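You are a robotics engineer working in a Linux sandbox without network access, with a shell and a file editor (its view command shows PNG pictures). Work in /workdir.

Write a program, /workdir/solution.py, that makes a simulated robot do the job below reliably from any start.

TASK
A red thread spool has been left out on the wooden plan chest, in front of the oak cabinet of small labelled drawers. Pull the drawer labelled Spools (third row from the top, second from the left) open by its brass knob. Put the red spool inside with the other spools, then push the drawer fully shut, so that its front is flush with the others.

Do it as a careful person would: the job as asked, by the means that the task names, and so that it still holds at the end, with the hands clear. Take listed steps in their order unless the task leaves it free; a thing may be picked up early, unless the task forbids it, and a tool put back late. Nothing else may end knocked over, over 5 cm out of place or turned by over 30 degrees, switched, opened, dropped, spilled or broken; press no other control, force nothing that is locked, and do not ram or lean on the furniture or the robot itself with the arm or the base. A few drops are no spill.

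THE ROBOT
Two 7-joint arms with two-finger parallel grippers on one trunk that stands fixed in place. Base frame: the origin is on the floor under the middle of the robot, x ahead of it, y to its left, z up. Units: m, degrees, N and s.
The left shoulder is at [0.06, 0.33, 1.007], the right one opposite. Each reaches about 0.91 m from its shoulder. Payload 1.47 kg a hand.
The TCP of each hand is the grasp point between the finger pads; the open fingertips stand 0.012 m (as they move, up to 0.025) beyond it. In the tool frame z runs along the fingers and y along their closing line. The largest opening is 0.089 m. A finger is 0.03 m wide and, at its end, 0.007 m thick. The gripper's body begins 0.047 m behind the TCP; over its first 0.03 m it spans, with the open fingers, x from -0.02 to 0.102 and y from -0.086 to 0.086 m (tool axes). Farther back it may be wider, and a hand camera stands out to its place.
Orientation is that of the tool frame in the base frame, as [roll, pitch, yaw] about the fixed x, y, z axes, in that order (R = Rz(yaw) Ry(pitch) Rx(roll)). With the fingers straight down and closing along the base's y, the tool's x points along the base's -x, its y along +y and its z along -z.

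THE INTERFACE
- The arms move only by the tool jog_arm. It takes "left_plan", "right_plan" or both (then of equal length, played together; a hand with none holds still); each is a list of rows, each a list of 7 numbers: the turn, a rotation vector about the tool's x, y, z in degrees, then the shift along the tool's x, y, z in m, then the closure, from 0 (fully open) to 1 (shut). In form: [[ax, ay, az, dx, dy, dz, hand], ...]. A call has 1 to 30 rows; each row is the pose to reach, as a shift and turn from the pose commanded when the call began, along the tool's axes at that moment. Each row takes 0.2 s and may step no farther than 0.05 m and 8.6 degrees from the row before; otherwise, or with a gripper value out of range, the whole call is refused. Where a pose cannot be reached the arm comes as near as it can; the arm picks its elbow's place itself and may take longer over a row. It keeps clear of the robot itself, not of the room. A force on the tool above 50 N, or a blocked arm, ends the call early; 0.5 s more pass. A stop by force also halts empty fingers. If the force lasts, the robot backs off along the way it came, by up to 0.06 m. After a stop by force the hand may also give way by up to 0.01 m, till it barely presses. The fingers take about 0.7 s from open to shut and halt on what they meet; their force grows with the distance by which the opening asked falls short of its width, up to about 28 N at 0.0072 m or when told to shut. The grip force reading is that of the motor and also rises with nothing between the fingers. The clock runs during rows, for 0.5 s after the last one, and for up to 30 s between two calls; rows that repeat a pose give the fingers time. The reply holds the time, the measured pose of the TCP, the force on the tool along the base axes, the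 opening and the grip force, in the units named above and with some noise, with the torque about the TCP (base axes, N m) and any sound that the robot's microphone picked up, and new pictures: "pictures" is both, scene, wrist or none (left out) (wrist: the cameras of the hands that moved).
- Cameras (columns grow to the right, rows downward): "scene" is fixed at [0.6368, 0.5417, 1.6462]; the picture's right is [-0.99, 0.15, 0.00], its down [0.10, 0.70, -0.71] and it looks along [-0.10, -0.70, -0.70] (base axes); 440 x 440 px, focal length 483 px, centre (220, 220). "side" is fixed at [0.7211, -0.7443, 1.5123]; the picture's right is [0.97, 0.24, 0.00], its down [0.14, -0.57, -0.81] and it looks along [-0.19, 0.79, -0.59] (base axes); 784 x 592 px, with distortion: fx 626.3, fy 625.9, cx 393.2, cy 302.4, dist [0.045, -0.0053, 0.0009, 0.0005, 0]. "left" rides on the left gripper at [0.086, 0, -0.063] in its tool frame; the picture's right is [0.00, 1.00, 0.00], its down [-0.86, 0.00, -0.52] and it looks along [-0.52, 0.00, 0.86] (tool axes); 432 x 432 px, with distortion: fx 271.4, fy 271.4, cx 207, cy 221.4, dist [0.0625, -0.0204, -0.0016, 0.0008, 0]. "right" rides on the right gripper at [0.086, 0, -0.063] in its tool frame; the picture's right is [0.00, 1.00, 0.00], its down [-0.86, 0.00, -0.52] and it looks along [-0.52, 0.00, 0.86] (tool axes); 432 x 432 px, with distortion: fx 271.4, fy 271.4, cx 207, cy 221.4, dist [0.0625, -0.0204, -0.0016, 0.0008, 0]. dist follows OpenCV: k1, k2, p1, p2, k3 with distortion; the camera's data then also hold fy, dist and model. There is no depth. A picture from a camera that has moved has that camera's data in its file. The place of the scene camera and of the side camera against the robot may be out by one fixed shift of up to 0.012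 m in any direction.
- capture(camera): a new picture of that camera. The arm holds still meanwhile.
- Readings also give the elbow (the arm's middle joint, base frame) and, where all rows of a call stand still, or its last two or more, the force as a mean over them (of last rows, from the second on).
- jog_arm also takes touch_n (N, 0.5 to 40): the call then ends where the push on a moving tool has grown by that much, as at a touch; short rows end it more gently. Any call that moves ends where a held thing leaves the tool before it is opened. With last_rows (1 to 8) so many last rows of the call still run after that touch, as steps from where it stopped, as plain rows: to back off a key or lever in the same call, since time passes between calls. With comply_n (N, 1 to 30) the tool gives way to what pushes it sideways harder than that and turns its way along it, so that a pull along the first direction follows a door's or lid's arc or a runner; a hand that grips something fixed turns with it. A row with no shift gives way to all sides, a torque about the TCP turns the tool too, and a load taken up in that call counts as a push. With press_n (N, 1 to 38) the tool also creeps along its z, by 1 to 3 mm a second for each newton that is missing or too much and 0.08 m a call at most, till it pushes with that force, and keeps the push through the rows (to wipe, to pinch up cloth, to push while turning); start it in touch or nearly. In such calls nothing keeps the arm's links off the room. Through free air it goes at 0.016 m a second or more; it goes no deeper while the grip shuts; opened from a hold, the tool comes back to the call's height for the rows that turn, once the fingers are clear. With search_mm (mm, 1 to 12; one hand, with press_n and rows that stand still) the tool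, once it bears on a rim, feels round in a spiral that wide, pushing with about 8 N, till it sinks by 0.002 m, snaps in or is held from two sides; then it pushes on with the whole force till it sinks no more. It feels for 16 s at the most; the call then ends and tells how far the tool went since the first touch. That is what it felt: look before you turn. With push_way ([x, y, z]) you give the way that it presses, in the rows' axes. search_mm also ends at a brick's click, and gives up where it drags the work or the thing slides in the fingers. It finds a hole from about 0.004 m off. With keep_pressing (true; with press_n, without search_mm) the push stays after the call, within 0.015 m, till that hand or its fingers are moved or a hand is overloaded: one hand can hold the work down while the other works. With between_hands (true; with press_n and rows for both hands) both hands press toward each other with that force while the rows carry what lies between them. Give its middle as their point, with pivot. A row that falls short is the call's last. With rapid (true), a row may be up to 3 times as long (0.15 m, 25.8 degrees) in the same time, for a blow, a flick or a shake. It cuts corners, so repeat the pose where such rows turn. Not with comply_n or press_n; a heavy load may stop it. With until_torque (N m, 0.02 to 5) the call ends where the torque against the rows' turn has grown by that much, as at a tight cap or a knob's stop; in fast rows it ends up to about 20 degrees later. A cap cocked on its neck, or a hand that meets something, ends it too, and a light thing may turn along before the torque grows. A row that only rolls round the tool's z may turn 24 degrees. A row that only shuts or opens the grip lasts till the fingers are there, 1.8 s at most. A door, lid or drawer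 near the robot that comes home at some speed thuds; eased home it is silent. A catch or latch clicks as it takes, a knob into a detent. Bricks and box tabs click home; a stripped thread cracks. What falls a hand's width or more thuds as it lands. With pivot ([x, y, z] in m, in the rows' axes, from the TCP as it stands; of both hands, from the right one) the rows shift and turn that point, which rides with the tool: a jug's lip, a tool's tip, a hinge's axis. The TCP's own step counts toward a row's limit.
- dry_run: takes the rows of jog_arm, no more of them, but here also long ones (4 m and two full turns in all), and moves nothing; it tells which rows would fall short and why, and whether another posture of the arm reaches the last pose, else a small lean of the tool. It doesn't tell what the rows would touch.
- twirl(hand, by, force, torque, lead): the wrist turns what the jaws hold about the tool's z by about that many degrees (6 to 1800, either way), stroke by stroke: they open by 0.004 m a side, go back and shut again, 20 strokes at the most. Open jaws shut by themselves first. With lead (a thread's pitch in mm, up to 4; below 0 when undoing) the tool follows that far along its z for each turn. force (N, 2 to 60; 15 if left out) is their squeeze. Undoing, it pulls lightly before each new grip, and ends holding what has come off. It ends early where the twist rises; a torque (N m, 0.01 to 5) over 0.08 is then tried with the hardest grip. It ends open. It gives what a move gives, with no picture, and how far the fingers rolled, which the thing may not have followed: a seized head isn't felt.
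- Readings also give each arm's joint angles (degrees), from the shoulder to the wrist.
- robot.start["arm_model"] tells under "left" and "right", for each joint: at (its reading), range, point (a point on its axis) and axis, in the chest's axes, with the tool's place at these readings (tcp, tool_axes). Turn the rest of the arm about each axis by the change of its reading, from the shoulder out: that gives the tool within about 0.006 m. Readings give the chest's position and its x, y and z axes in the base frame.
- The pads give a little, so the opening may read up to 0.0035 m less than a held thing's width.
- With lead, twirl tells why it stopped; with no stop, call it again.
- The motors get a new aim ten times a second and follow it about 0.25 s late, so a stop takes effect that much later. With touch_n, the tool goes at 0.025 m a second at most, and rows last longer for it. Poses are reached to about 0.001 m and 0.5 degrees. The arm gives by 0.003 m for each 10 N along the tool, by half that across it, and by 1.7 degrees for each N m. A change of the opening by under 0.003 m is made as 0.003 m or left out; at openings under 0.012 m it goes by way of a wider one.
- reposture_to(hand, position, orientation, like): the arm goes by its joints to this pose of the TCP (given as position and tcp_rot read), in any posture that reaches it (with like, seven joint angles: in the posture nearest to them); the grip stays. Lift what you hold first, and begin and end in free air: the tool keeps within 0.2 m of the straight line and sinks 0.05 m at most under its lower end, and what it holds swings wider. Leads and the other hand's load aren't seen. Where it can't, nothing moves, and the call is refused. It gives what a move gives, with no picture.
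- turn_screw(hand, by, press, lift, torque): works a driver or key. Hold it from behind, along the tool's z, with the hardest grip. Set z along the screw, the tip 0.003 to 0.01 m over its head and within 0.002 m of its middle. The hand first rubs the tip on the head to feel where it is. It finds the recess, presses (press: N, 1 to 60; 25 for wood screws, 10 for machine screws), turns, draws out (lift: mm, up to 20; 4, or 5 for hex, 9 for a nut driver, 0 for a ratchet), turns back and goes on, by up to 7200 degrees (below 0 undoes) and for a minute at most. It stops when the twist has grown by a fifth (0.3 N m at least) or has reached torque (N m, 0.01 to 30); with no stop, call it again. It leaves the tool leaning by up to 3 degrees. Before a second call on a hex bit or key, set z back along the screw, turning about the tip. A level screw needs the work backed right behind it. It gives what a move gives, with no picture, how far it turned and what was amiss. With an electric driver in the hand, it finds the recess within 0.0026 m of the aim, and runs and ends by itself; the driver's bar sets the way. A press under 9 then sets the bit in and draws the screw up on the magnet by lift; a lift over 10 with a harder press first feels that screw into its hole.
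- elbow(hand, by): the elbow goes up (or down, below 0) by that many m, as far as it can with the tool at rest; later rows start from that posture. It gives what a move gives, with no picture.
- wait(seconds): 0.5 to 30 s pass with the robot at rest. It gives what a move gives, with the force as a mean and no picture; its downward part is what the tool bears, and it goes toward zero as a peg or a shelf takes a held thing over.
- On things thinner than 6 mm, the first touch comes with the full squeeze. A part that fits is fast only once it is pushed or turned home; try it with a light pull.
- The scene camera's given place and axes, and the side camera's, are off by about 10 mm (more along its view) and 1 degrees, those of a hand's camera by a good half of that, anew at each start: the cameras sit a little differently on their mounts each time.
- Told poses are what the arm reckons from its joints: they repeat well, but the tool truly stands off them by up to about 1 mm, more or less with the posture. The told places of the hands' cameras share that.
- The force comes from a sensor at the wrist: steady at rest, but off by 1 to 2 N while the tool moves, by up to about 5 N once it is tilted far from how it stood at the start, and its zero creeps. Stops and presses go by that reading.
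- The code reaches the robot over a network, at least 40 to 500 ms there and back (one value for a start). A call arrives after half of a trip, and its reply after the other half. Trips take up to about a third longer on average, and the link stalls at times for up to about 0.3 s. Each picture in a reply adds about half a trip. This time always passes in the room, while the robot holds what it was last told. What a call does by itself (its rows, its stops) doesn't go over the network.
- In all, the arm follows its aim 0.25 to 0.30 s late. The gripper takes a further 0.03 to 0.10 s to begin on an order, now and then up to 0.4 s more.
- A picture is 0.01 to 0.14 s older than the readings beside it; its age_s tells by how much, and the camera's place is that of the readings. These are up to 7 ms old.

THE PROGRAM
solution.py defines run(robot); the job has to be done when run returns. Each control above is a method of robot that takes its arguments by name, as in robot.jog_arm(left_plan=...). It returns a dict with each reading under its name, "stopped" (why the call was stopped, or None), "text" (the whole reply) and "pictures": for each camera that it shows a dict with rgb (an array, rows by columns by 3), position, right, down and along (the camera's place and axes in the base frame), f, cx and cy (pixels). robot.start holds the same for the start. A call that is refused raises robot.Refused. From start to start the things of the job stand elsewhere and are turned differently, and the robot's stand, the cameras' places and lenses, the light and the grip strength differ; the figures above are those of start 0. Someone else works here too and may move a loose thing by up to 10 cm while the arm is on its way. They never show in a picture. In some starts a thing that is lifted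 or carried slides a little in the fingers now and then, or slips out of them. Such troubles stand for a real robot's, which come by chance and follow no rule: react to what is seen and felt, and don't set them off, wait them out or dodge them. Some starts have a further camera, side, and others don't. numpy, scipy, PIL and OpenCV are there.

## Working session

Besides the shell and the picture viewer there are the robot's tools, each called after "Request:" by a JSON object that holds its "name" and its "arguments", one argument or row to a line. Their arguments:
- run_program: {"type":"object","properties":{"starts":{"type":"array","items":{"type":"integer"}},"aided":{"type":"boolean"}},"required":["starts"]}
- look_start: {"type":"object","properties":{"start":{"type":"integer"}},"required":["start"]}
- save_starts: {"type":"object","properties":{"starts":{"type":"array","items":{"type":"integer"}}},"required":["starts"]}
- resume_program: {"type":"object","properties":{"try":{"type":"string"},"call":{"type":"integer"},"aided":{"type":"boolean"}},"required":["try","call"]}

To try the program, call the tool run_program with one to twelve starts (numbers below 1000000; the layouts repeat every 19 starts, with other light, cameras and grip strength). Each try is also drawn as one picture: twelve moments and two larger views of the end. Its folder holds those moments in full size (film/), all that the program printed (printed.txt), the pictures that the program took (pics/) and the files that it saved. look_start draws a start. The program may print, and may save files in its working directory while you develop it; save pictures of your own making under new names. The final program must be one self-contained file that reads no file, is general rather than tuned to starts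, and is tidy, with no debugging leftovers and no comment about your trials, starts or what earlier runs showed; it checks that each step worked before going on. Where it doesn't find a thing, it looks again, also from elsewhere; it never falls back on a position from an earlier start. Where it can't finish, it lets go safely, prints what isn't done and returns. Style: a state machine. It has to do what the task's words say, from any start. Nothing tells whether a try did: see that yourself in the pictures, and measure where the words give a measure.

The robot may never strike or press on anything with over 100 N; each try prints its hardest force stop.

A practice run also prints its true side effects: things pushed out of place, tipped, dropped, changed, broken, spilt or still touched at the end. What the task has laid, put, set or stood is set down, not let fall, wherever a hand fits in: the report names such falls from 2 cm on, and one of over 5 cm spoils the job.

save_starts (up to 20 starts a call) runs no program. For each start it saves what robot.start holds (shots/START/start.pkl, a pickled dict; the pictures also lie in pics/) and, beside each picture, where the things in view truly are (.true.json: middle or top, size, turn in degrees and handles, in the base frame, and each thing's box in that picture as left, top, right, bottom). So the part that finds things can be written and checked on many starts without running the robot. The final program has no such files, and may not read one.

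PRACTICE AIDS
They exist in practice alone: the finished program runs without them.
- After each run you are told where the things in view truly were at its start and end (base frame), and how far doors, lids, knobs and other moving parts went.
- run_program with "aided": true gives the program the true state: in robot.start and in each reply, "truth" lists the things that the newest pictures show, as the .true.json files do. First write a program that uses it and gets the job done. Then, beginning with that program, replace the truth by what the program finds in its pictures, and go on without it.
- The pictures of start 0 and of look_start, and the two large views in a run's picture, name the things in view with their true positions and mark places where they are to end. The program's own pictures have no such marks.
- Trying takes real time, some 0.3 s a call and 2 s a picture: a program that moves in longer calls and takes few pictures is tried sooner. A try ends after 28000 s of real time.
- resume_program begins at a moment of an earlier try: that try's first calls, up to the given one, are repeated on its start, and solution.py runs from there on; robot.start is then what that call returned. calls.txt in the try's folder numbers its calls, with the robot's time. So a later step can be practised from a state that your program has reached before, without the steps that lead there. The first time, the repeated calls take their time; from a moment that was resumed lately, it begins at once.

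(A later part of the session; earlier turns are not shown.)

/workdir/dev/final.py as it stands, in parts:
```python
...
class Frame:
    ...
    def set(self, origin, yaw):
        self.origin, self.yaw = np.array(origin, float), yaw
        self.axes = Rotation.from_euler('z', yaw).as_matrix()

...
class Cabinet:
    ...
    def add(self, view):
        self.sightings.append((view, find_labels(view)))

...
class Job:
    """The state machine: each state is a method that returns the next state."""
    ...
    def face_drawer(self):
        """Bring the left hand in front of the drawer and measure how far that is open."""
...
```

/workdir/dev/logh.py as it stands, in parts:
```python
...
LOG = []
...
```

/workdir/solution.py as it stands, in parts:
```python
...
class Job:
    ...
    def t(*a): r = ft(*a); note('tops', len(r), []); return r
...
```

Request:
{"name": "run_program", "arguments": {
  "starts": [417,620,414,1001,1002,1003,1004,1005,1006,1007]
}}

```text
start 417: the program ran to its end; ended at 145 s after 76 calls; force stops 0; side effects: none; picture: runs/027_start417/film.png
truly, at the start (base frame, m): spools drawer middle [0.933, 0.173, 0.897], slid to 0.0 (shut 0.0, open 0.21); thread spool middle [0.719, -0.15, 0.758], turned 0.0 degrees
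truly, at the end (base frame, m): spools drawer middle [0.933, 0.173, 0.897], slid to -0.0 (shut 0.0, open 0.21); thread spool middle [0.92, 0.139, 0.893], turned -49.0 degrees; bunch of keys middle [0.659, 0.33, 0.743], turned 30.0 degrees; chalk drawer middle [0.933, 0.173, 1.012], slid to 0.0 (shut 0.0, open 0.21); slides drawer middle [0.933, 0.173, 1.127], slid to 0.0 (shut 0.0, open 0.21); stamps drawer middle [0.933, 0.327, 1.012], slid to 0.0 (shut 0.0, open 0.21); bulbs drawer middle [0.933, 0.018, 1.012], slid to 0.0 (shut 0.0, open 0.21); coins drawer middle [0.933, 0.327, 1.127], slid to 0.0 (shut 0.0, open 0.21); keys drawer middle [0.933, 0.018, 1.127], slid to 0.0 (shut 0.0, open 0.21); corks drawer middle [0.933, 0.327, 0.897], slid to 0.0 (shut 0.0, open 0.21); clips drawer middle [0.933, 0.018, 0.897], slid to 0.0 (shut 0.0, open 0.21); pebbles drawer middle [0.933, 0.173, 0.782], slid to 0.0 (shut 0.0, open 0.21); bag with stamps middle [0.63, -0.42, 0.74], its own corners [[0.559, -0.489, 0.74], [0.708, -0.481, 0.74], [0.701, -0.351, 0.74], [0.552, -0.359, 0.74]], 100% lying open
truly, parts that move: spools drawer slides from 0 (shut) to 210 (open) mm: 0 at the start, 0 to 206.3 on the way, -0 at the end; chalk drawer slides from 0 (shut) to 210 (open) mm: 0 at the start, 0 to 0 on the way, 0 at the end; corks drawer slides from 0 (shut) to 210 (open) mm: 0 at the start, 0 to 0 on the way, 0 at the end; stamps drawer slides from 0 (shut) to 210 (open) mm: 0 at the start, 0 to 0 on the way, 0 at the end; clips drawer slides from 0 (shut) to 210 (open) mm: 0 at the start, 0 to 0 on the way, 0 at the end; bulbs drawer slides from 0 (shut) to 210 (open) mm: 0 at the start, 0 to 0 on the way, 0 at the end; pebbles drawer slides from 0 (shut) to 210 (open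) mm: 0 at the start, 0 to 0 on the way, 0 at the end; slides drawer slides from 0 (shut) to 210 (open) mm: 0 at the start, 0 to 0 on the way, 0 at the end
l took [-0.105 -0.322 -0.185] up az -36 lean 30 (0.004, 0.03)
Done: the red spool is in the Spools drawer, and the drawer is shut.

start 620: the program ran to its end; ended at 207 s after 114 calls; force stops 0; side effects: none; picture: runs/027_start620/film.png
truly, at the start (base frame, m): spools drawer middle [0.933, 0.073, 0.897], slid to 0.0 (shut 0.0, open 0.21); thread spool middle [0.734, -0.25, 0.758], turned 0.0 degrees
truly, at the end (base frame, m): spools drawer middle [0.933, 0.073, 0.897], slid to -0.0 (shut 0.0, open 0.21); thread spool middle [0.921, 0.04, 0.893], turned -85.0 degrees; bunch of keys middle [0.674, 0.23, 0.743], turned 30.0 degrees; chalk drawer middle [0.933, 0.073, 1.012], slid to 0.0 (shut 0.0, open 0.21); slides drawer middle [0.933, 0.073, 1.127], slid to 0.0 (shut 0.0, open 0.21); stamps drawer middle [0.933, 0.228, 1.012], slid to 0.0 (shut 0.0, open 0.21); bulbs drawer middle [0.933, -0.082, 1.012], slid to 0.0 (shut 0.0, open 0.21); coins drawer middle [0.933, 0.228, 1.127], slid to 0.0 (shut 0.0, open 0.21); keys drawer middle [0.933, -0.082, 1.127], slid to 0.0 (shut 0.0, open 0.21); corks drawer middle [0.933, 0.228, 0.897], slid to 0.0 (shut 0.0, open 0.21); clips drawer middle [0.933, -0.082, 0.897], slid to 0.0 (shut 0.0, open 0.21); pebbles drawer middle [0.933, 0.073, 0.782], slid to 0.0 (shut 0.0, open 0.21)
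truly, parts that move: spools drawer slides from 0 (shut) to 210 (open) mm: 0 at the start, 0 to 207.7 on the way, -0 at the end; chalk drawer slides from 0 (shut) to 210 (open) mm: 0 at the start, 0 to 0 on the way, 0 at the end; clips drawer slides from 0 (shut) to 210 (open) mm: 0 at the start, 0 to 0 on the way, 0 at the end; bulbs drawer slides from 0 (shut) to 210 (open) mm: 0 at the start, 0 to 0 on the way, 0 at the end; corks drawer slides from 0 (shut) to 210 (open) mm: 0 at the start, 0 to 0 on the way, 0 at the end; pebbles drawer slides from 0 (shut) to 210 (open) mm: 0 at the start, 0 to 0 on the way, 0 at the end; stamps drawer slides from 0 (shut) to 210 (open) mm: 0 at the start, 0 to 0 on the way, 0 at the end; slides drawer slides from 0 (shut) to 210 (open) mm: 0 at the start, 0 to 0 on the way, 0 at the end
r took [-0.091 -0.325 -0.185] up az 7 lean 30 (0.004, 0.03)
l took [-0.145 -0.224 -0.185] up az -18 lean 30 (0.004, 0.03)
carry: the left hand was stopped: stopped in row 13 (left hand): the held thing left the tool; the commanded pose is now the measured one
l took [-0.133 -0.164 -0.185] up az 7 lean 30 (0.004, 0.03)
Done: the red spool is in the Spools drawer, and the drawer is shut.

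start 414: the program ran to its end; ended at 151 s after 75 calls; force stops 0; side effects: none; picture: runs/027_start414/film.png
truly, at the start (base frame, m): spools drawer middle [0.933, 0.173, 0.897], slid to 0.0 (shut 0.0, open 0.21); thread spool middle [0.703, -0.15, 0.758], turned 0.0 degrees
truly, at the end (base frame, m): spools drawer middle [0.933, 0.173, 0.897], slid to 0.0 (shut 0.0, open 0.21); thread spool middle [0.92, 0.138, 0.893], turned -49.0 degrees; bunch of keys middle [0.643, 0.33, 0.743], turned 30.0 degrees; chalk drawer middle [0.933, 0.173, 1.012], slid to 0.0 (shut 0.0, open 0.21); slides drawer middle [0.933, 0.173, 1.127], slid to 0.0 (shut 0.0, open 0.21); bulbs drawer middle [0.933, 0.018, 1.012], slid to 0.0 (shut 0.0, open 0.21); stamps drawer middle [0.933, 0.327, 1.012], slid to 0.0 (shut 0.0, open 0.21); keys drawer middle [0.933, 0.018, 1.127], slid to 0.0 (shut 0.0, open 0.21); coins drawer middle [0.933, 0.327, 1.127], slid to 0.0 (shut 0.0, open 0.21); clips drawer middle [0.933, 0.018, 0.897], slid to 0.0 (shut 0.0, open 0.21); corks drawer middle [0.933, 0.327, 0.897], slid to 0.0 (shut 0.0, open 0.21); pebbles drawer middle [0.933, 0.173, 0.782], slid to 0.0 (shut 0.0, open 0.21); bag with stamps middle [0.63, -0.42, 0.74], its own corners [[0.559, -0.489, 0.74], [0.708, -0.481, 0.74], [0.701, -0.351, 0.74], [0.552, -0.359, 0.74]], 100% lying open
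truly, parts that move: spools drawer slides from 0 (shut) to 210 (open) mm: 0 at the start, 0 to 205.9 on the way, 0 at the end; chalk drawer slides from 0 (shut) to 210 (open) mm: 0 at the start, 0 to 0 on the way, 0 at the end; clips drawer slides from 0 (shut) to 210 (open) mm: 0 at the start, 0 to 0 on the way, 0 at the end; bulbs drawer slides from 0 (shut) to 210 (open) mm: 0 at the start, 0 to 0 on the way, 0 at the end; pebbles drawer slides from 0 (shut) to 210 (open) mm: 0 at the start, 0 to 0 on the way, 0 at the end; corks drawer slides from 0 (shut) to 210 (open) mm: 0 at the start, 0 to 0 on the way, 0 at the end; stamps drawer slides from 0 (shut) to 210 (open) mm: 0 at the start, 0 to 0 on the way, 0 at the end; slides drawer slides from 0 (shut) to 210 (open) mm: 0 at the start, 0 to 0 on the way, 0 at the end
l took [-0.122 -0.322 -0.185] up az -37 lean 30 (0.004, 0.03)
Done: the red spool is in the Spools drawer, and the drawer is shut.

start 1001: the program ran to its end; ended at 145 s after 74 calls; force stops 0; side effects: none; picture: runs/027_start1001/film.png
truly, at the start (base frame, m): spools drawer middle [0.933, 0.123, 0.897], slid to 0.0 (shut 0.0, open 0.21); thread spool middle [0.688, -0.2, 0.758], turned 0.0 degrees
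truly, at the end (base frame, m): spools drawer middle [0.933, 0.123, 0.897], slid to -0.0 (shut 0.0, open 0.21); thread spool middle [0.92, 0.088, 0.893], turned -48.0 degrees; bunch of keys middle [0.628, 0.28, 0.743], turned 30.0 degrees; chalk drawer middle [0.933, 0.123, 1.012], slid to 0.0 (shut 0.0, open 0.21); slides drawer middle [0.933, 0.123, 1.127], slid to 0.0 (shut 0.0, open 0.21); stamps drawer middle [0.933, 0.277, 1.012], slid to 0.0 (shut 0.0, open 0.21); bulbs drawer middle [0.933, -0.032, 1.012], slid to 0.0 (shut 0.0, open 0.21); coins drawer middle [0.933, 0.277, 1.127], slid to 0.0 (shut 0.0, open 0.21); keys drawer middle [0.933, -0.032, 1.127], slid to 0.0 (shut 0.0, open 0.21); corks drawer middle [0.933, 0.277, 0.897], slid to 0.0 (shut 0.0, open 0.21); clips drawer middle [0.933, -0.032, 0.897], slid to 0.0 (shut 0.0, open 0.21); pebbles drawer middle [0.933, 0.123, 0.782], slid to 0.0 (shut 0.0, open 0.21); bag with stamps middle [0.63, -0.47, 0.74], its own corners [[0.559, -0.539, 0.74], [0.708, -0.531, 0.74], [0.701, -0.401, 0.74], [0.552, -0.409, 0.74]], 100% lying open
truly, parts that move: spools drawer slides from 0 (shut) to 210 (open) mm: 0 at the start, 0 to 206.4 on the way, -0 at the end; chalk drawer slides from 0 (shut) to 210 (open) mm: 0 at the start, 0 to 0 on the way, 0 at the end; corks drawer slides from 0 (shut) to 210 (open) mm: 0 at the start, 0 to 0 on the way, 0 at the end; clips drawer slides from 0 (shut) to 210 (open) mm: 0 at the start, 0 to 0 on the way, 0 at the end; stamps drawer slides from 0 (shut) to 210 (open) mm: 0 at the start, 0 to 0 on the way, 0 at the end; pebbles drawer slides from 0 (shut) to 210 (open) mm: 0 at the start, 0 to 0 on the way, 0 at the end; bulbs drawer slides from 0 (shut) to 210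 (open) mm: 0 at the start, 0 to 0 on the way, 0 at the end; slides drawer slides from 0 (shut) to 210 (open) mm: 0 at the start, 0 to 0 on the way, 0 at the end
l took [-0.136 -0.322 -0.185] up az -40 lean 30 (0.004, 0.03)
Done: the red spool is in the Spools drawer, and the drawer is shut.

start 1002: the program ran to its end; ended at 188 s after 94 calls; force stops 0; side effects: none; picture: runs/027_start1002/film.png
truly, at the start (base frame, m): spools drawer middle [0.933, 0.073, 0.897], slid to 0.0 (shut 0.0, open 0.21); thread spool middle [0.679, -0.25, 0.758], turned 0.0 degrees
truly, at the end (base frame, m): spools drawer middle [0.933, 0.073, 0.897], slid to -0.0 (shut 0.0, open 0.21); thread spool middle [0.918, 0.038, 0.893], turned -47.0 degrees; bunch of keys middle [0.619, 0.23, 0.743], turned 30.0 degrees; chalk drawer middle [0.933, 0.073, 1.012], slid to 0.0 (shut 0.0, open 0.21); slides drawer middle [0.933, 0.073, 1.127], slid to 0.0 (shut 0.0, open 0.21); bulbs drawer middle [0.933, -0.082, 1.012], slid to 0.0 (shut 0.0, open 0.21); stamps drawer middle [0.933, 0.228, 1.012], slid to 0.0 (shut 0.0, open 0.21); keys drawer middle [0.933, -0.082, 1.127], slid to 0.0 (shut 0.0, open 0.21); coins drawer middle [0.933, 0.228, 1.127], slid to 0.0 (shut 0.0, open 0.21); clips drawer middle [0.933, -0.082, 0.897], slid to 0.0 (shut 0.0, open 0.21); corks drawer middle [0.933, 0.228, 0.897], slid to 0.0 (shut 0.0, open 0.21); pebbles drawer middle [0.933, 0.073, 0.782], slid to 0.0 (shut 0.0, open 0.21)
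truly, parts that move: spools drawer slides from 0 (shut) to 210 (open) mm: 0 at the start, 0 to 205.4 on the way, -0 at the end; chalk drawer slides from 0 (shut) to 210 (open) mm: 0 at the start, 0 to 0 on the way, 0 at the end; clips drawer slides from 0 (shut) to 210 (open) mm: 0 at the start, 0 to 0 on the way, 0 at the end; corks drawer slides from 0 (shut) to 210 (open) mm: 0 at the start, 0 to 0 on the way, 0 at the end; bulbs drawer slides from 0 (shut) to 210 (open) mm: 0 at the start, 0 to 0 on the way, 0 at the end; pebbles drawer slides from 0 (shut) to 210 (open) mm: 0 at the start, 0 to 0 on the way, 0 at the end; stamps drawer slides from 0 (shut) to 210 (open) mm: 0 at the start, 0 to 0 on the way, 0 at the end; slides drawer slides from 0 (shut) to 210 (open) mm: 0 at the start, 0 to 0 on the way, 0 at the end
r took [-0.143 -0.323 -0.185] up az 7 lean 25 (0.004, 0.03)
l took [-0.151 -0.225 -0.185] up az -28 lean 30 (0.004, 0.03)
Done: the red spool is in the Spools drawer, and the drawer is shut.

start 1003: the program ran to its end; ended at 160 s after 75 calls; force stops 0; side effects: none; picture: runs/027_start1003/film.png
truly, at the start (base frame, m): spools drawer middle [0.933, 0.173, 0.897], slid to 0.0 (shut 0.0, open 0.21); thread spool middle [0.703, -0.15, 0.758], turned 0.0 degrees
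truly, at the end (base frame, m): spools drawer middle [0.933, 0.173, 0.897], slid to 0.0 (shut 0.0, open 0.21); thread spool middle [0.919, 0.139, 0.893], turned -49.0 degrees; bunch of keys middle [0.643, 0.33, 0.743], turned 30.0 degrees; chalk drawer middle [0.933, 0.173, 1.012], slid to 0.0 (shut 0.0, open 0.21); slides drawer middle [0.933, 0.173, 1.127], slid to 0.0 (shut 0.0, open 0.21); stamps drawer middle [0.933, 0.327, 1.012], slid to 0.0 (shut 0.0, open 0.21); bulbs drawer middle [0.933, 0.018, 1.012], slid to 0.0 (shut 0.0, open 0.21); coins drawer middle [0.933, 0.327, 1.127], slid to 0.0 (shut 0.0, open 0.21); keys drawer middle [0.933, 0.018, 1.127], slid to 0.0 (shut 0.0, open 0.21); corks drawer middle [0.933, 0.327, 0.897], slid to 0.0 (shut 0.0, open 0.21); clips drawer middle [0.933, 0.018, 0.897], slid to 0.0 (shut 0.0, open 0.21); pebbles drawer middle [0.933, 0.173, 0.782], slid to 0.0 (shut 0.0, open 0.21); bag with stamps middle [0.63, -0.42, 0.74], its own corners [[0.559, -0.489, 0.74], [0.708, -0.481, 0.74], [0.701, -0.351, 0.74], [0.552, -0.359, 0.74]], 100% lying open
truly, parts that move: spools drawer slides from 0 (shut) to 210 (open) mm: 0 at the start, 0 to 206.4 on the way, 0 at the end; chalk drawer slides from 0 (shut) to 210 (open) mm: 0 at the start, 0 to 0 on the way, 0 at the end; corks drawer slides from 0 (shut) to 210 (open) mm: 0 at the start, 0 to 0 on the way, 0 at the end; clips drawer slides from 0 (shut) to 210 (open) mm: 0 at the start, 0 to 0 on the way, 0 at the end; stamps drawer slides from 0 (shut) to 210 (open) mm: 0 at the start, 0 to 0 on the way, 0 at the end; pebbles drawer slides from 0 (shut) to 210 (open) mm: 0 at the start, 0 to 0 on the way, 0 at the end; bulbs drawer slides from 0 (shut) to 210 (open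) mm: 0 at the start, 0 to 0 on the way, 0 at the end; slides drawer slides from 0 (shut) to 210 (open) mm: 0 at the start, 0 to 0 on the way, 0 at the end
l took [-0.12  -0.322 -0.185] up az -37 lean 30 (0.004, 0.03)
Done: the red spool is in the Spools drawer, and the drawer is shut.

start 1004: the program ran to its end; ended at 199 s after 92 calls; force stops 0; side effects: none; picture: runs/027_start1004/film.png
truly, at the start (base frame, m): spools drawer middle [0.983, 0.123, 0.897], slid to 0.0 (shut 0.0, open 0.21); thread spool middle [0.723, -0.2, 0.758], turned 0.0 degrees
truly, at the end (base frame, m): spools drawer middle [0.983, 0.123, 0.897], slid to -0.0 (shut 0.0, open 0.21); thread spool middle [0.97, 0.086, 0.893], turned -41.0 degrees; bunch of keys middle [0.663, 0.28, 0.743], turned 30.0 degrees; chalk drawer middle [0.983, 0.123, 1.012], slid to 0.0 (shut 0.0, open 0.21); slides drawer middle [0.983, 0.123, 1.127], slid to 0.0 (shut 0.0, open 0.21); bulbs drawer middle [0.983, -0.032, 1.012], slid to 0.0 (shut 0.0, open 0.21); stamps drawer middle [0.983, 0.277, 1.012], slid to 0.0 (shut 0.0, open 0.21); keys drawer middle [0.983, -0.032, 1.127], slid to 0.0 (shut 0.0, open 0.21); coins drawer middle [0.983, 0.277, 1.127], slid to 0.0 (shut 0.0, open 0.21); clips drawer middle [0.983, -0.032, 0.897], slid to 0.0 (shut 0.0, open 0.21); corks drawer middle [0.983, 0.277, 0.897], slid to 0.0 (shut 0.0, open 0.21); pebbles drawer middle [0.983, 0.123, 0.782], slid to 0.0 (shut 0.0, open 0.21)
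truly, parts that move: spools drawer slides from 0 (shut) to 210 (open) mm: 0 at the start, 0 to 205.5 on the way, -0 at the end; chalk drawer slides from 0 (shut) to 210 (open) mm: 0 at the start, 0 to 0 on the way, 0 at the end; corks drawer slides from 0 (shut) to 210 (open) mm: 0 at the start, 0 to 0 on the way, 0 at the end; clips drawer slides from 0 (shut) to 210 (open) mm: 0 at the start, 0 to 0 on the way, 0 at the end; stamps drawer slides from 0 (shut) to 210 (open) mm: 0 at the start, 0 to 0 on the way, 0 at the end; bulbs drawer slides from 0 (shut) to 210 (open) mm: 0 at the start, 0 to 0 on the way, 0 at the end; pebbles drawer slides from 0 (shut) to 210 (open) mm: 0 at the start, 0 to 0 on the way, 0 at the end; slides drawer slides from 0 (shut) to 210 (open) mm: 0 at the start, 0 to 0 on the way, 0 at the end
r took [-0.149 -0.325 -0.185] up az 11 lean 25 (0.004, 0.03)
l took [-0.151 -0.223 -0.185] up az -33 lean 30 (0.004, 0.03)
Done: the red spool is in the Spools drawer, and the drawer is shut.

start 1005: the program ran to its end; ended at 178 s after 87 calls; force stops 0; side effects: none; picture: runs/027_start1005/film.png
truly, at the start (base frame, m): spools drawer middle [0.933, 0.173, 0.897], slid to 0.0 (shut 0.0, open 0.21); thread spool middle [0.719, -0.15, 0.758], turned 0.0 degrees
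truly, at the end (base frame, m): spools drawer middle [0.933, 0.173, 0.897], slid to -0.0 (shut 0.0, open 0.21); thread spool middle [0.919, 0.138, 0.893], turned -48.0 degrees; bunch of keys middle [0.659, 0.33, 0.743], turned 30.0 degrees; chalk drawer middle [0.933, 0.173, 1.012], slid to 0.0 (shut 0.0, open 0.21); slides drawer middle [0.933, 0.173, 1.127], slid to 0.0 (shut 0.0, open 0.21); bulbs drawer middle [0.933, 0.018, 1.012], slid to 0.0 (shut 0.0, open 0.21); stamps drawer middle [0.933, 0.327, 1.012], slid to 0.0 (shut 0.0, open 0.21); keys drawer middle [0.933, 0.018, 1.127], slid to 0.0 (shut 0.0, open 0.21); coins drawer middle [0.933, 0.327, 1.127], slid to 0.0 (shut 0.0, open 0.21); clips drawer middle [0.933, 0.018, 0.897], slid to 0.0 (shut 0.0, open 0.21); corks drawer middle [0.933, 0.327, 0.897], slid to 0.0 (shut 0.0, open 0.21); pebbles drawer middle [0.933, 0.173, 0.782], slid to 0.0 (shut 0.0, open 0.21); bag with stamps middle [0.63, -0.42, 0.74], its own corners [[0.559, -0.489, 0.74], [0.708, -0.481, 0.74], [0.701, -0.351, 0.74], [0.552, -0.359, 0.74]], 100% lying open
truly, parts that move: spools drawer slides from 0 (shut) to 210 (open) mm: 0 at the start, 0 to 206.5 on the way, -0 at the end; chalk drawer slides from 0 (shut) to 210 (open) mm: 0 at the start, 0 to 0 on the way, 0 at the end; bulbs drawer slides from 0 (shut) to 210 (open) mm: 0 at the start, 0 to 0 on the way, 0 at the end; clips drawer slides from 0 (shut) to 210 (open) mm: 0 at the start, 0 to 0 on the way, 0 at the end; stamps drawer slides from 0 (shut) to 210 (open) mm: 0 at the start, 0 to 0 on the way, 0 at the end; corks drawer slides from 0 (shut) to 210 (open) mm: 0 at the start, 0 to 0 on the way, 0 at the end; slides drawer slides from 0 (shut) to 210 (open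) mm: 0 at the start, 0 to 0 on the way, 0 at the end; pebbles drawer slides from 0 (shut) to 210 (open) mm: 0 at the start, 0 to 0 on the way, 0 at the end
l took [-0.197 -0.357 -0.185] up az -42 lean 30 (0.004, 0.03)
Done: the red spool is in the Spools drawer, and the drawer is shut.

start 1006: the program ran to its end; ended at 140 s after 73 calls; force stops 0; side effects: none; picture: runs/027_start1006/film.png
truly, at the start (base frame, m): spools drawer middle [0.933, 0.173, 0.897], slid to 0.0 (shut 0.0, open 0.21); thread spool middle [0.719, -0.15, 0.758], turned 0.0 degrees
truly, at the end (base frame, m): spools drawer middle [0.933, 0.173, 0.897], slid to -0.0 (shut 0.0, open 0.21); thread spool middle [0.92, 0.139, 0.893], turned -49.0 degrees; bunch of keys middle [0.659, 0.33, 0.743], turned 30.0 degrees; chalk drawer middle [0.933, 0.173, 1.012], slid to 0.0 (shut 0.0, open 0.21); slides drawer middle [0.933, 0.173, 1.127], slid to 0.0 (shut 0.0, open 0.21); bulbs drawer middle [0.933, 0.018, 1.012], slid to 0.0 (shut 0.0, open 0.21); stamps drawer middle [0.933, 0.327, 1.012], slid to 0.0 (shut 0.0, open 0.21); keys drawer middle [0.933, 0.018, 1.127], slid to 0.0 (shut 0.0, open 0.21); coins drawer middle [0.933, 0.327, 1.127], slid to 0.0 (shut 0.0, open 0.21); clips drawer middle [0.933, 0.018, 0.897], slid to 0.0 (shut 0.0, open 0.21); corks drawer middle [0.933, 0.327, 0.897], slid to 0.0 (shut 0.0, open 0.21); pebbles drawer middle [0.933, 0.173, 0.782], slid to 0.0 (shut 0.0, open 0.21); bag with stamps middle [0.63, -0.42, 0.74], its own corners [[0.559, -0.489, 0.74], [0.708, -0.481, 0.74], [0.701, -0.351, 0.74], [0.552, -0.359, 0.74]], 100% lying open
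truly, parts that move: spools drawer slides from 0 (shut) to 210 (open) mm: 0 at the start, 0 to 206.4 on the way, -0 at the end; chalk drawer slides from 0 (shut) to 210 (open) mm: 0 at the start, 0 to 0 on the way, 0 at the end; clips drawer slides from 0 (shut) to 210 (open) mm: 0 at the start, 0 to 0 on the way, 0 at the end; bulbs drawer slides from 0 (shut) to 210 (open) mm: 0 at the start, 0 to 0 on the way, 0 at the end; corks drawer slides from 0 (shut) to 210 (open) mm: 0 at the start, 0 to 0 on the way, 0 at the end; stamps drawer slides from 0 (shut) to 210 (open) mm: 0 at the start, 0 to 0 on the way, 0 at the end; pebbles drawer slides from 0 (shut) to 210 (open) mm: 0 at the start, 0 to 0 on the way, 0 at the end; slides drawer slides from 0 (shut) to 210 (open) mm: 0 at the start, 0 to 0 on the way, 0 at the end
l took [-0.103 -0.322 -0.185] up az -36 lean 30 (0.004, 0.03)
Done: the red spool is in the Spools drawer, and the drawer is shut.

start 1007: the program ran to its end; ended at 212 s after 95 calls; force stops 0; side effects: none; picture: runs/027_start1007/film.png
truly, at the start (base frame, m): spools drawer middle [0.933, 0.073, 0.897], slid to 0.0 (shut 0.0, open 0.21); thread spool middle [0.694, -0.25, 0.758], turned 0.0 degrees
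truly, at the end (base frame, m): spools drawer middle [0.933, 0.073, 0.897], slid to -0.0 (shut 0.0, open 0.21); thread spool middle [0.92, 0.039, 0.893], turned -57.0 degrees; bunch of keys middle [0.634, 0.23, 0.743], turned 30.0 degrees; chalk drawer middle [0.933, 0.073, 1.012], slid to 0.0 (shut 0.0, open 0.21); slides drawer middle [0.933, 0.073, 1.127], slid to 0.0 (shut 0.0, open 0.21); bulbs drawer middle [0.933, -0.082, 1.012], slid to 0.0 (shut 0.0, open 0.21); stamps drawer middle [0.933, 0.228, 1.012], slid to 0.0 (shut 0.0, open 0.21); keys drawer middle [0.933, -0.082, 1.127], slid to 0.0 (shut 0.0, open 0.21); coins drawer middle [0.933, 0.228, 1.127], slid to 0.0 (shut 0.0, open 0.21); clips drawer middle [0.933, -0.082, 0.897], slid to 0.0 (shut 0.0, open 0.21); corks drawer middle [0.933, 0.228, 0.897], slid to 0.0 (shut 0.0, open 0.21); pebbles drawer middle [0.933, 0.073, 0.782], slid to 0.0 (shut 0.0, open 0.21)
truly, parts that move: spools drawer slides from 0 (shut) to 210 (open) mm: 0 at the start, 0 to 207.5 on the way, -0 at the end; chalk drawer slides from 0 (shut) to 210 (open) mm: 0 at the start, 0 to 0 on the way, 0 at the end; clips drawer slides from 0 (shut) to 210 (open) mm: 0 at the start, 0 to 0 on the way, 0 at the end; bulbs drawer slides from 0 (shut) to 210 (open) mm: 0 at the start, 0 to 0 on the way, 0 at the end; corks drawer slides from 0 (shut) to 210 (open) mm: 0 at the start, 0 to 0 on the way, 0 at the end; pebbles drawer slides from 0 (shut) to 210 (open) mm: 0 at the start, 0 to 0 on the way, 0 at the end; stamps drawer slides from 0 (shut) to 210 (open) mm: 0 at the start, 0 to 0 on the way, 0 at the end; slides drawer slides from 0 (shut) to 210 (open) mm: 0 at the start, 0 to 0 on the way, 0 at the end
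r took [-0.13  -0.323 -0.185] up az 7 lean 25 (0.004, 0.03)
l took [-0.149 -0.224 -0.185] up az -18 lean 30 (0.004, 0.03)
Done: the red spool is in the Spools drawer, and the drawer is shut.
```

```bash
cd /workdir; cat dev/final.py dev/logh.py > solution.py; cat >> solution.py <<'E'

def run(robot):
    np.set_printoptions(precision=4, suppress=True, linewidth=200, legacy='1.25')
    if 'arm_model' not in robot.start:
        robot.start['arm_model'] = {n: {'point': [[0, 0, 0], [0.06, s * 0.33, 0]]} for n, s in (('left', 1), ('right', -1))}
    job = Job(robot)
    job.cabinet.frame.set([0.8242, 0.1718, 0.9429], math.radians(0.02))
    job.cabinet.mounts[:] = [[-0.0002, 0.0012, -0.001, -0.0047, 0.0037, 0.0102], [-0.0031, -0.0049, 0.009, 0.0012, -0.0048, 0.007]]
    job.left.posture = job.right.posture = 'down'
    job.right.closure = 0.35
    job.opening = 0.206
    job.face_drawer()
    print('\n'.join(l[:120] for l in LOG))
E
```

```text
(no output)
```

Request:
{"name": "resume_program", "arguments": {
  "try": "016_start417",
  "call": 215
}}

```text
start 417: the program ran to its end; ended at 429 s after 7 calls; force stops 0; side effects: none; picture: runs/028_start417/film.png
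truly, at the start (base frame, m): spools drawer middle [0.933, 0.173, 0.897], slid to 0.0 (shut 0.0, open 0.21); thread spool middle [0.719, -0.15, 0.758], turned 0.0 degrees
truly, at the end (base frame, m): spools drawer middle [0.727, 0.173, 0.897], slid to 0.2061 (shut 0.0, open 0.21); thread spool middle [0.711, 0.136, 0.888], turned 5.0 degrees; spools drawer box top [0.724, 0.173, 0.875], turned -90.0 degrees; thread spool middle [0.668, 0.173, 0.893], turned 83.0 degrees; thread spool middle [0.671, 0.214, 0.893], turned -127.0 degrees; thread spool middle [0.713, 0.173, 0.893], turned 67.0 degrees; thread spool middle [0.715, 0.216, 0.893], turned 117.0 degrees; thread spool middle [0.759, 0.172, 0.893], turned -162.0 degrees; thread spool middle [0.759, 0.213, 0.893], turned 0.0 degrees; thread spool middle [0.761, 0.129, 0.893], turned -173.0 degrees; bunch of keys middle [0.659, 0.33, 0.743], turned 30.0 degrees; bag with stamps middle [0.63, -0.42, 0.74], its own corners [[0.559, -0.489, 0.74], [0.708, -0.481, 0.74], [0.701, -0.351, 0.74], [0.552, -0.359, 0.74]], 100% lying open
truly, parts that move: spools drawer slides from 0 (shut) to 210 (open) mm: 0 at the start, 0 to 206.1 on the way, 206.1 at the end; chalk drawer slides from 0 (shut) to 210 (open) mm: 0 at the start, 0 to 0 on the way, 0 at the end; slides drawer slides from 0 (shut) to 210 (open) mm: 0 at the start, 0 to 0 on the way, 0 at the end; bulbs drawer slides from 0 (shut) to 210 (open) mm: 0 at the start, 0 to 0 on the way, 0 at the end; keys drawer slides from 0 (shut) to 210 (open) mm: 0 at the start, 0 to 0 on the way, 0 at the end; clips drawer slides from 0 (shut) to 210 (open) mm: 0 at the start, 0 to 0 on the way, 0 at the end; stamps drawer slides from 0 (shut) to 210 (open)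 mm: 0 at the start, 0 to 0 on the way, 0 at the end; coins drawer slides from 0 (shut) to 210 (open) mm: 0 at the start, 0 to 0 on the way, 0 at the end
# face_drawer
420.1 jog left [-0.2097  0.0004  0.1501] [179.6, -35.1, -19.8] F[0.4, -1.0, 0.4] g0.089 q[-80  27 106 114 -40  42  22] e
422.9 repo left [-0.3201  0.      0.1502] [-179.7, -29.9, -15.0] F[0.1, -1.0, 0.0] g0.089 q[ 11 -24   8 130   1  43   4]
424.0 jog left [-0.3203  0.0001  0.1501] [179.9, -30.3, -14.8] F[0.4, -0.6, 0.2] g0.089 q[ 11 -24   8 131   2  42   4] e
427.0 repo left [-0.3579  0.0003  0.0995] [-179.7, -79.9, -0.4] F[0.0, -1.5, 0.4] g0.089 q[ 42  -4   8 161  56 -66 -18] 
428.0 jog left [-0.3563  0.      0.1007] [179.9, -79.9, 0.0] F[0.5, -1.6, 0.1] g0.089 q[ 42  -4   8 161  56 -66 -18] ez1
429.1 jog left [-0.3565 -0.0003  0.0998] [179.9, -79.9, 0.5] F[0.3, -1.6, 0.4] g0.089 q[ 42  -3   9 161  56 -66 -18] ez1
# opening 0.20623598349180958
```

```bash
cd /workdir; cp dev/final.py solution.py; cp dev/final.py dev/final_029.py; md5sum solution.py; python3 - <<'E'
import ast,re
s=open('/workdir/solution.py').read(); t=ast.parse(s)
names=set()
for n in ast.walk(t):
    if isinstance(n,(ast.FunctionDef,ast.ClassDef)): names.add(n.name)
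for n in t.body:
    if isinstance(n,ast.Assign):
        for x in ast.walk(n.targets[0]):
            if isinstance(x,ast.Name): names.add(x.id)
print('unused:',[n for n in names if len(re.findall(r'\b'+n+r'\b',s))<2]); print(len(s.split('\n')),'lines', max(map(len,s.split('\n'))))
E
```

```text
27f689f6e5c3d127b05d8e0f6154bff6  solution.py
unused: []
1173 lines 119
```

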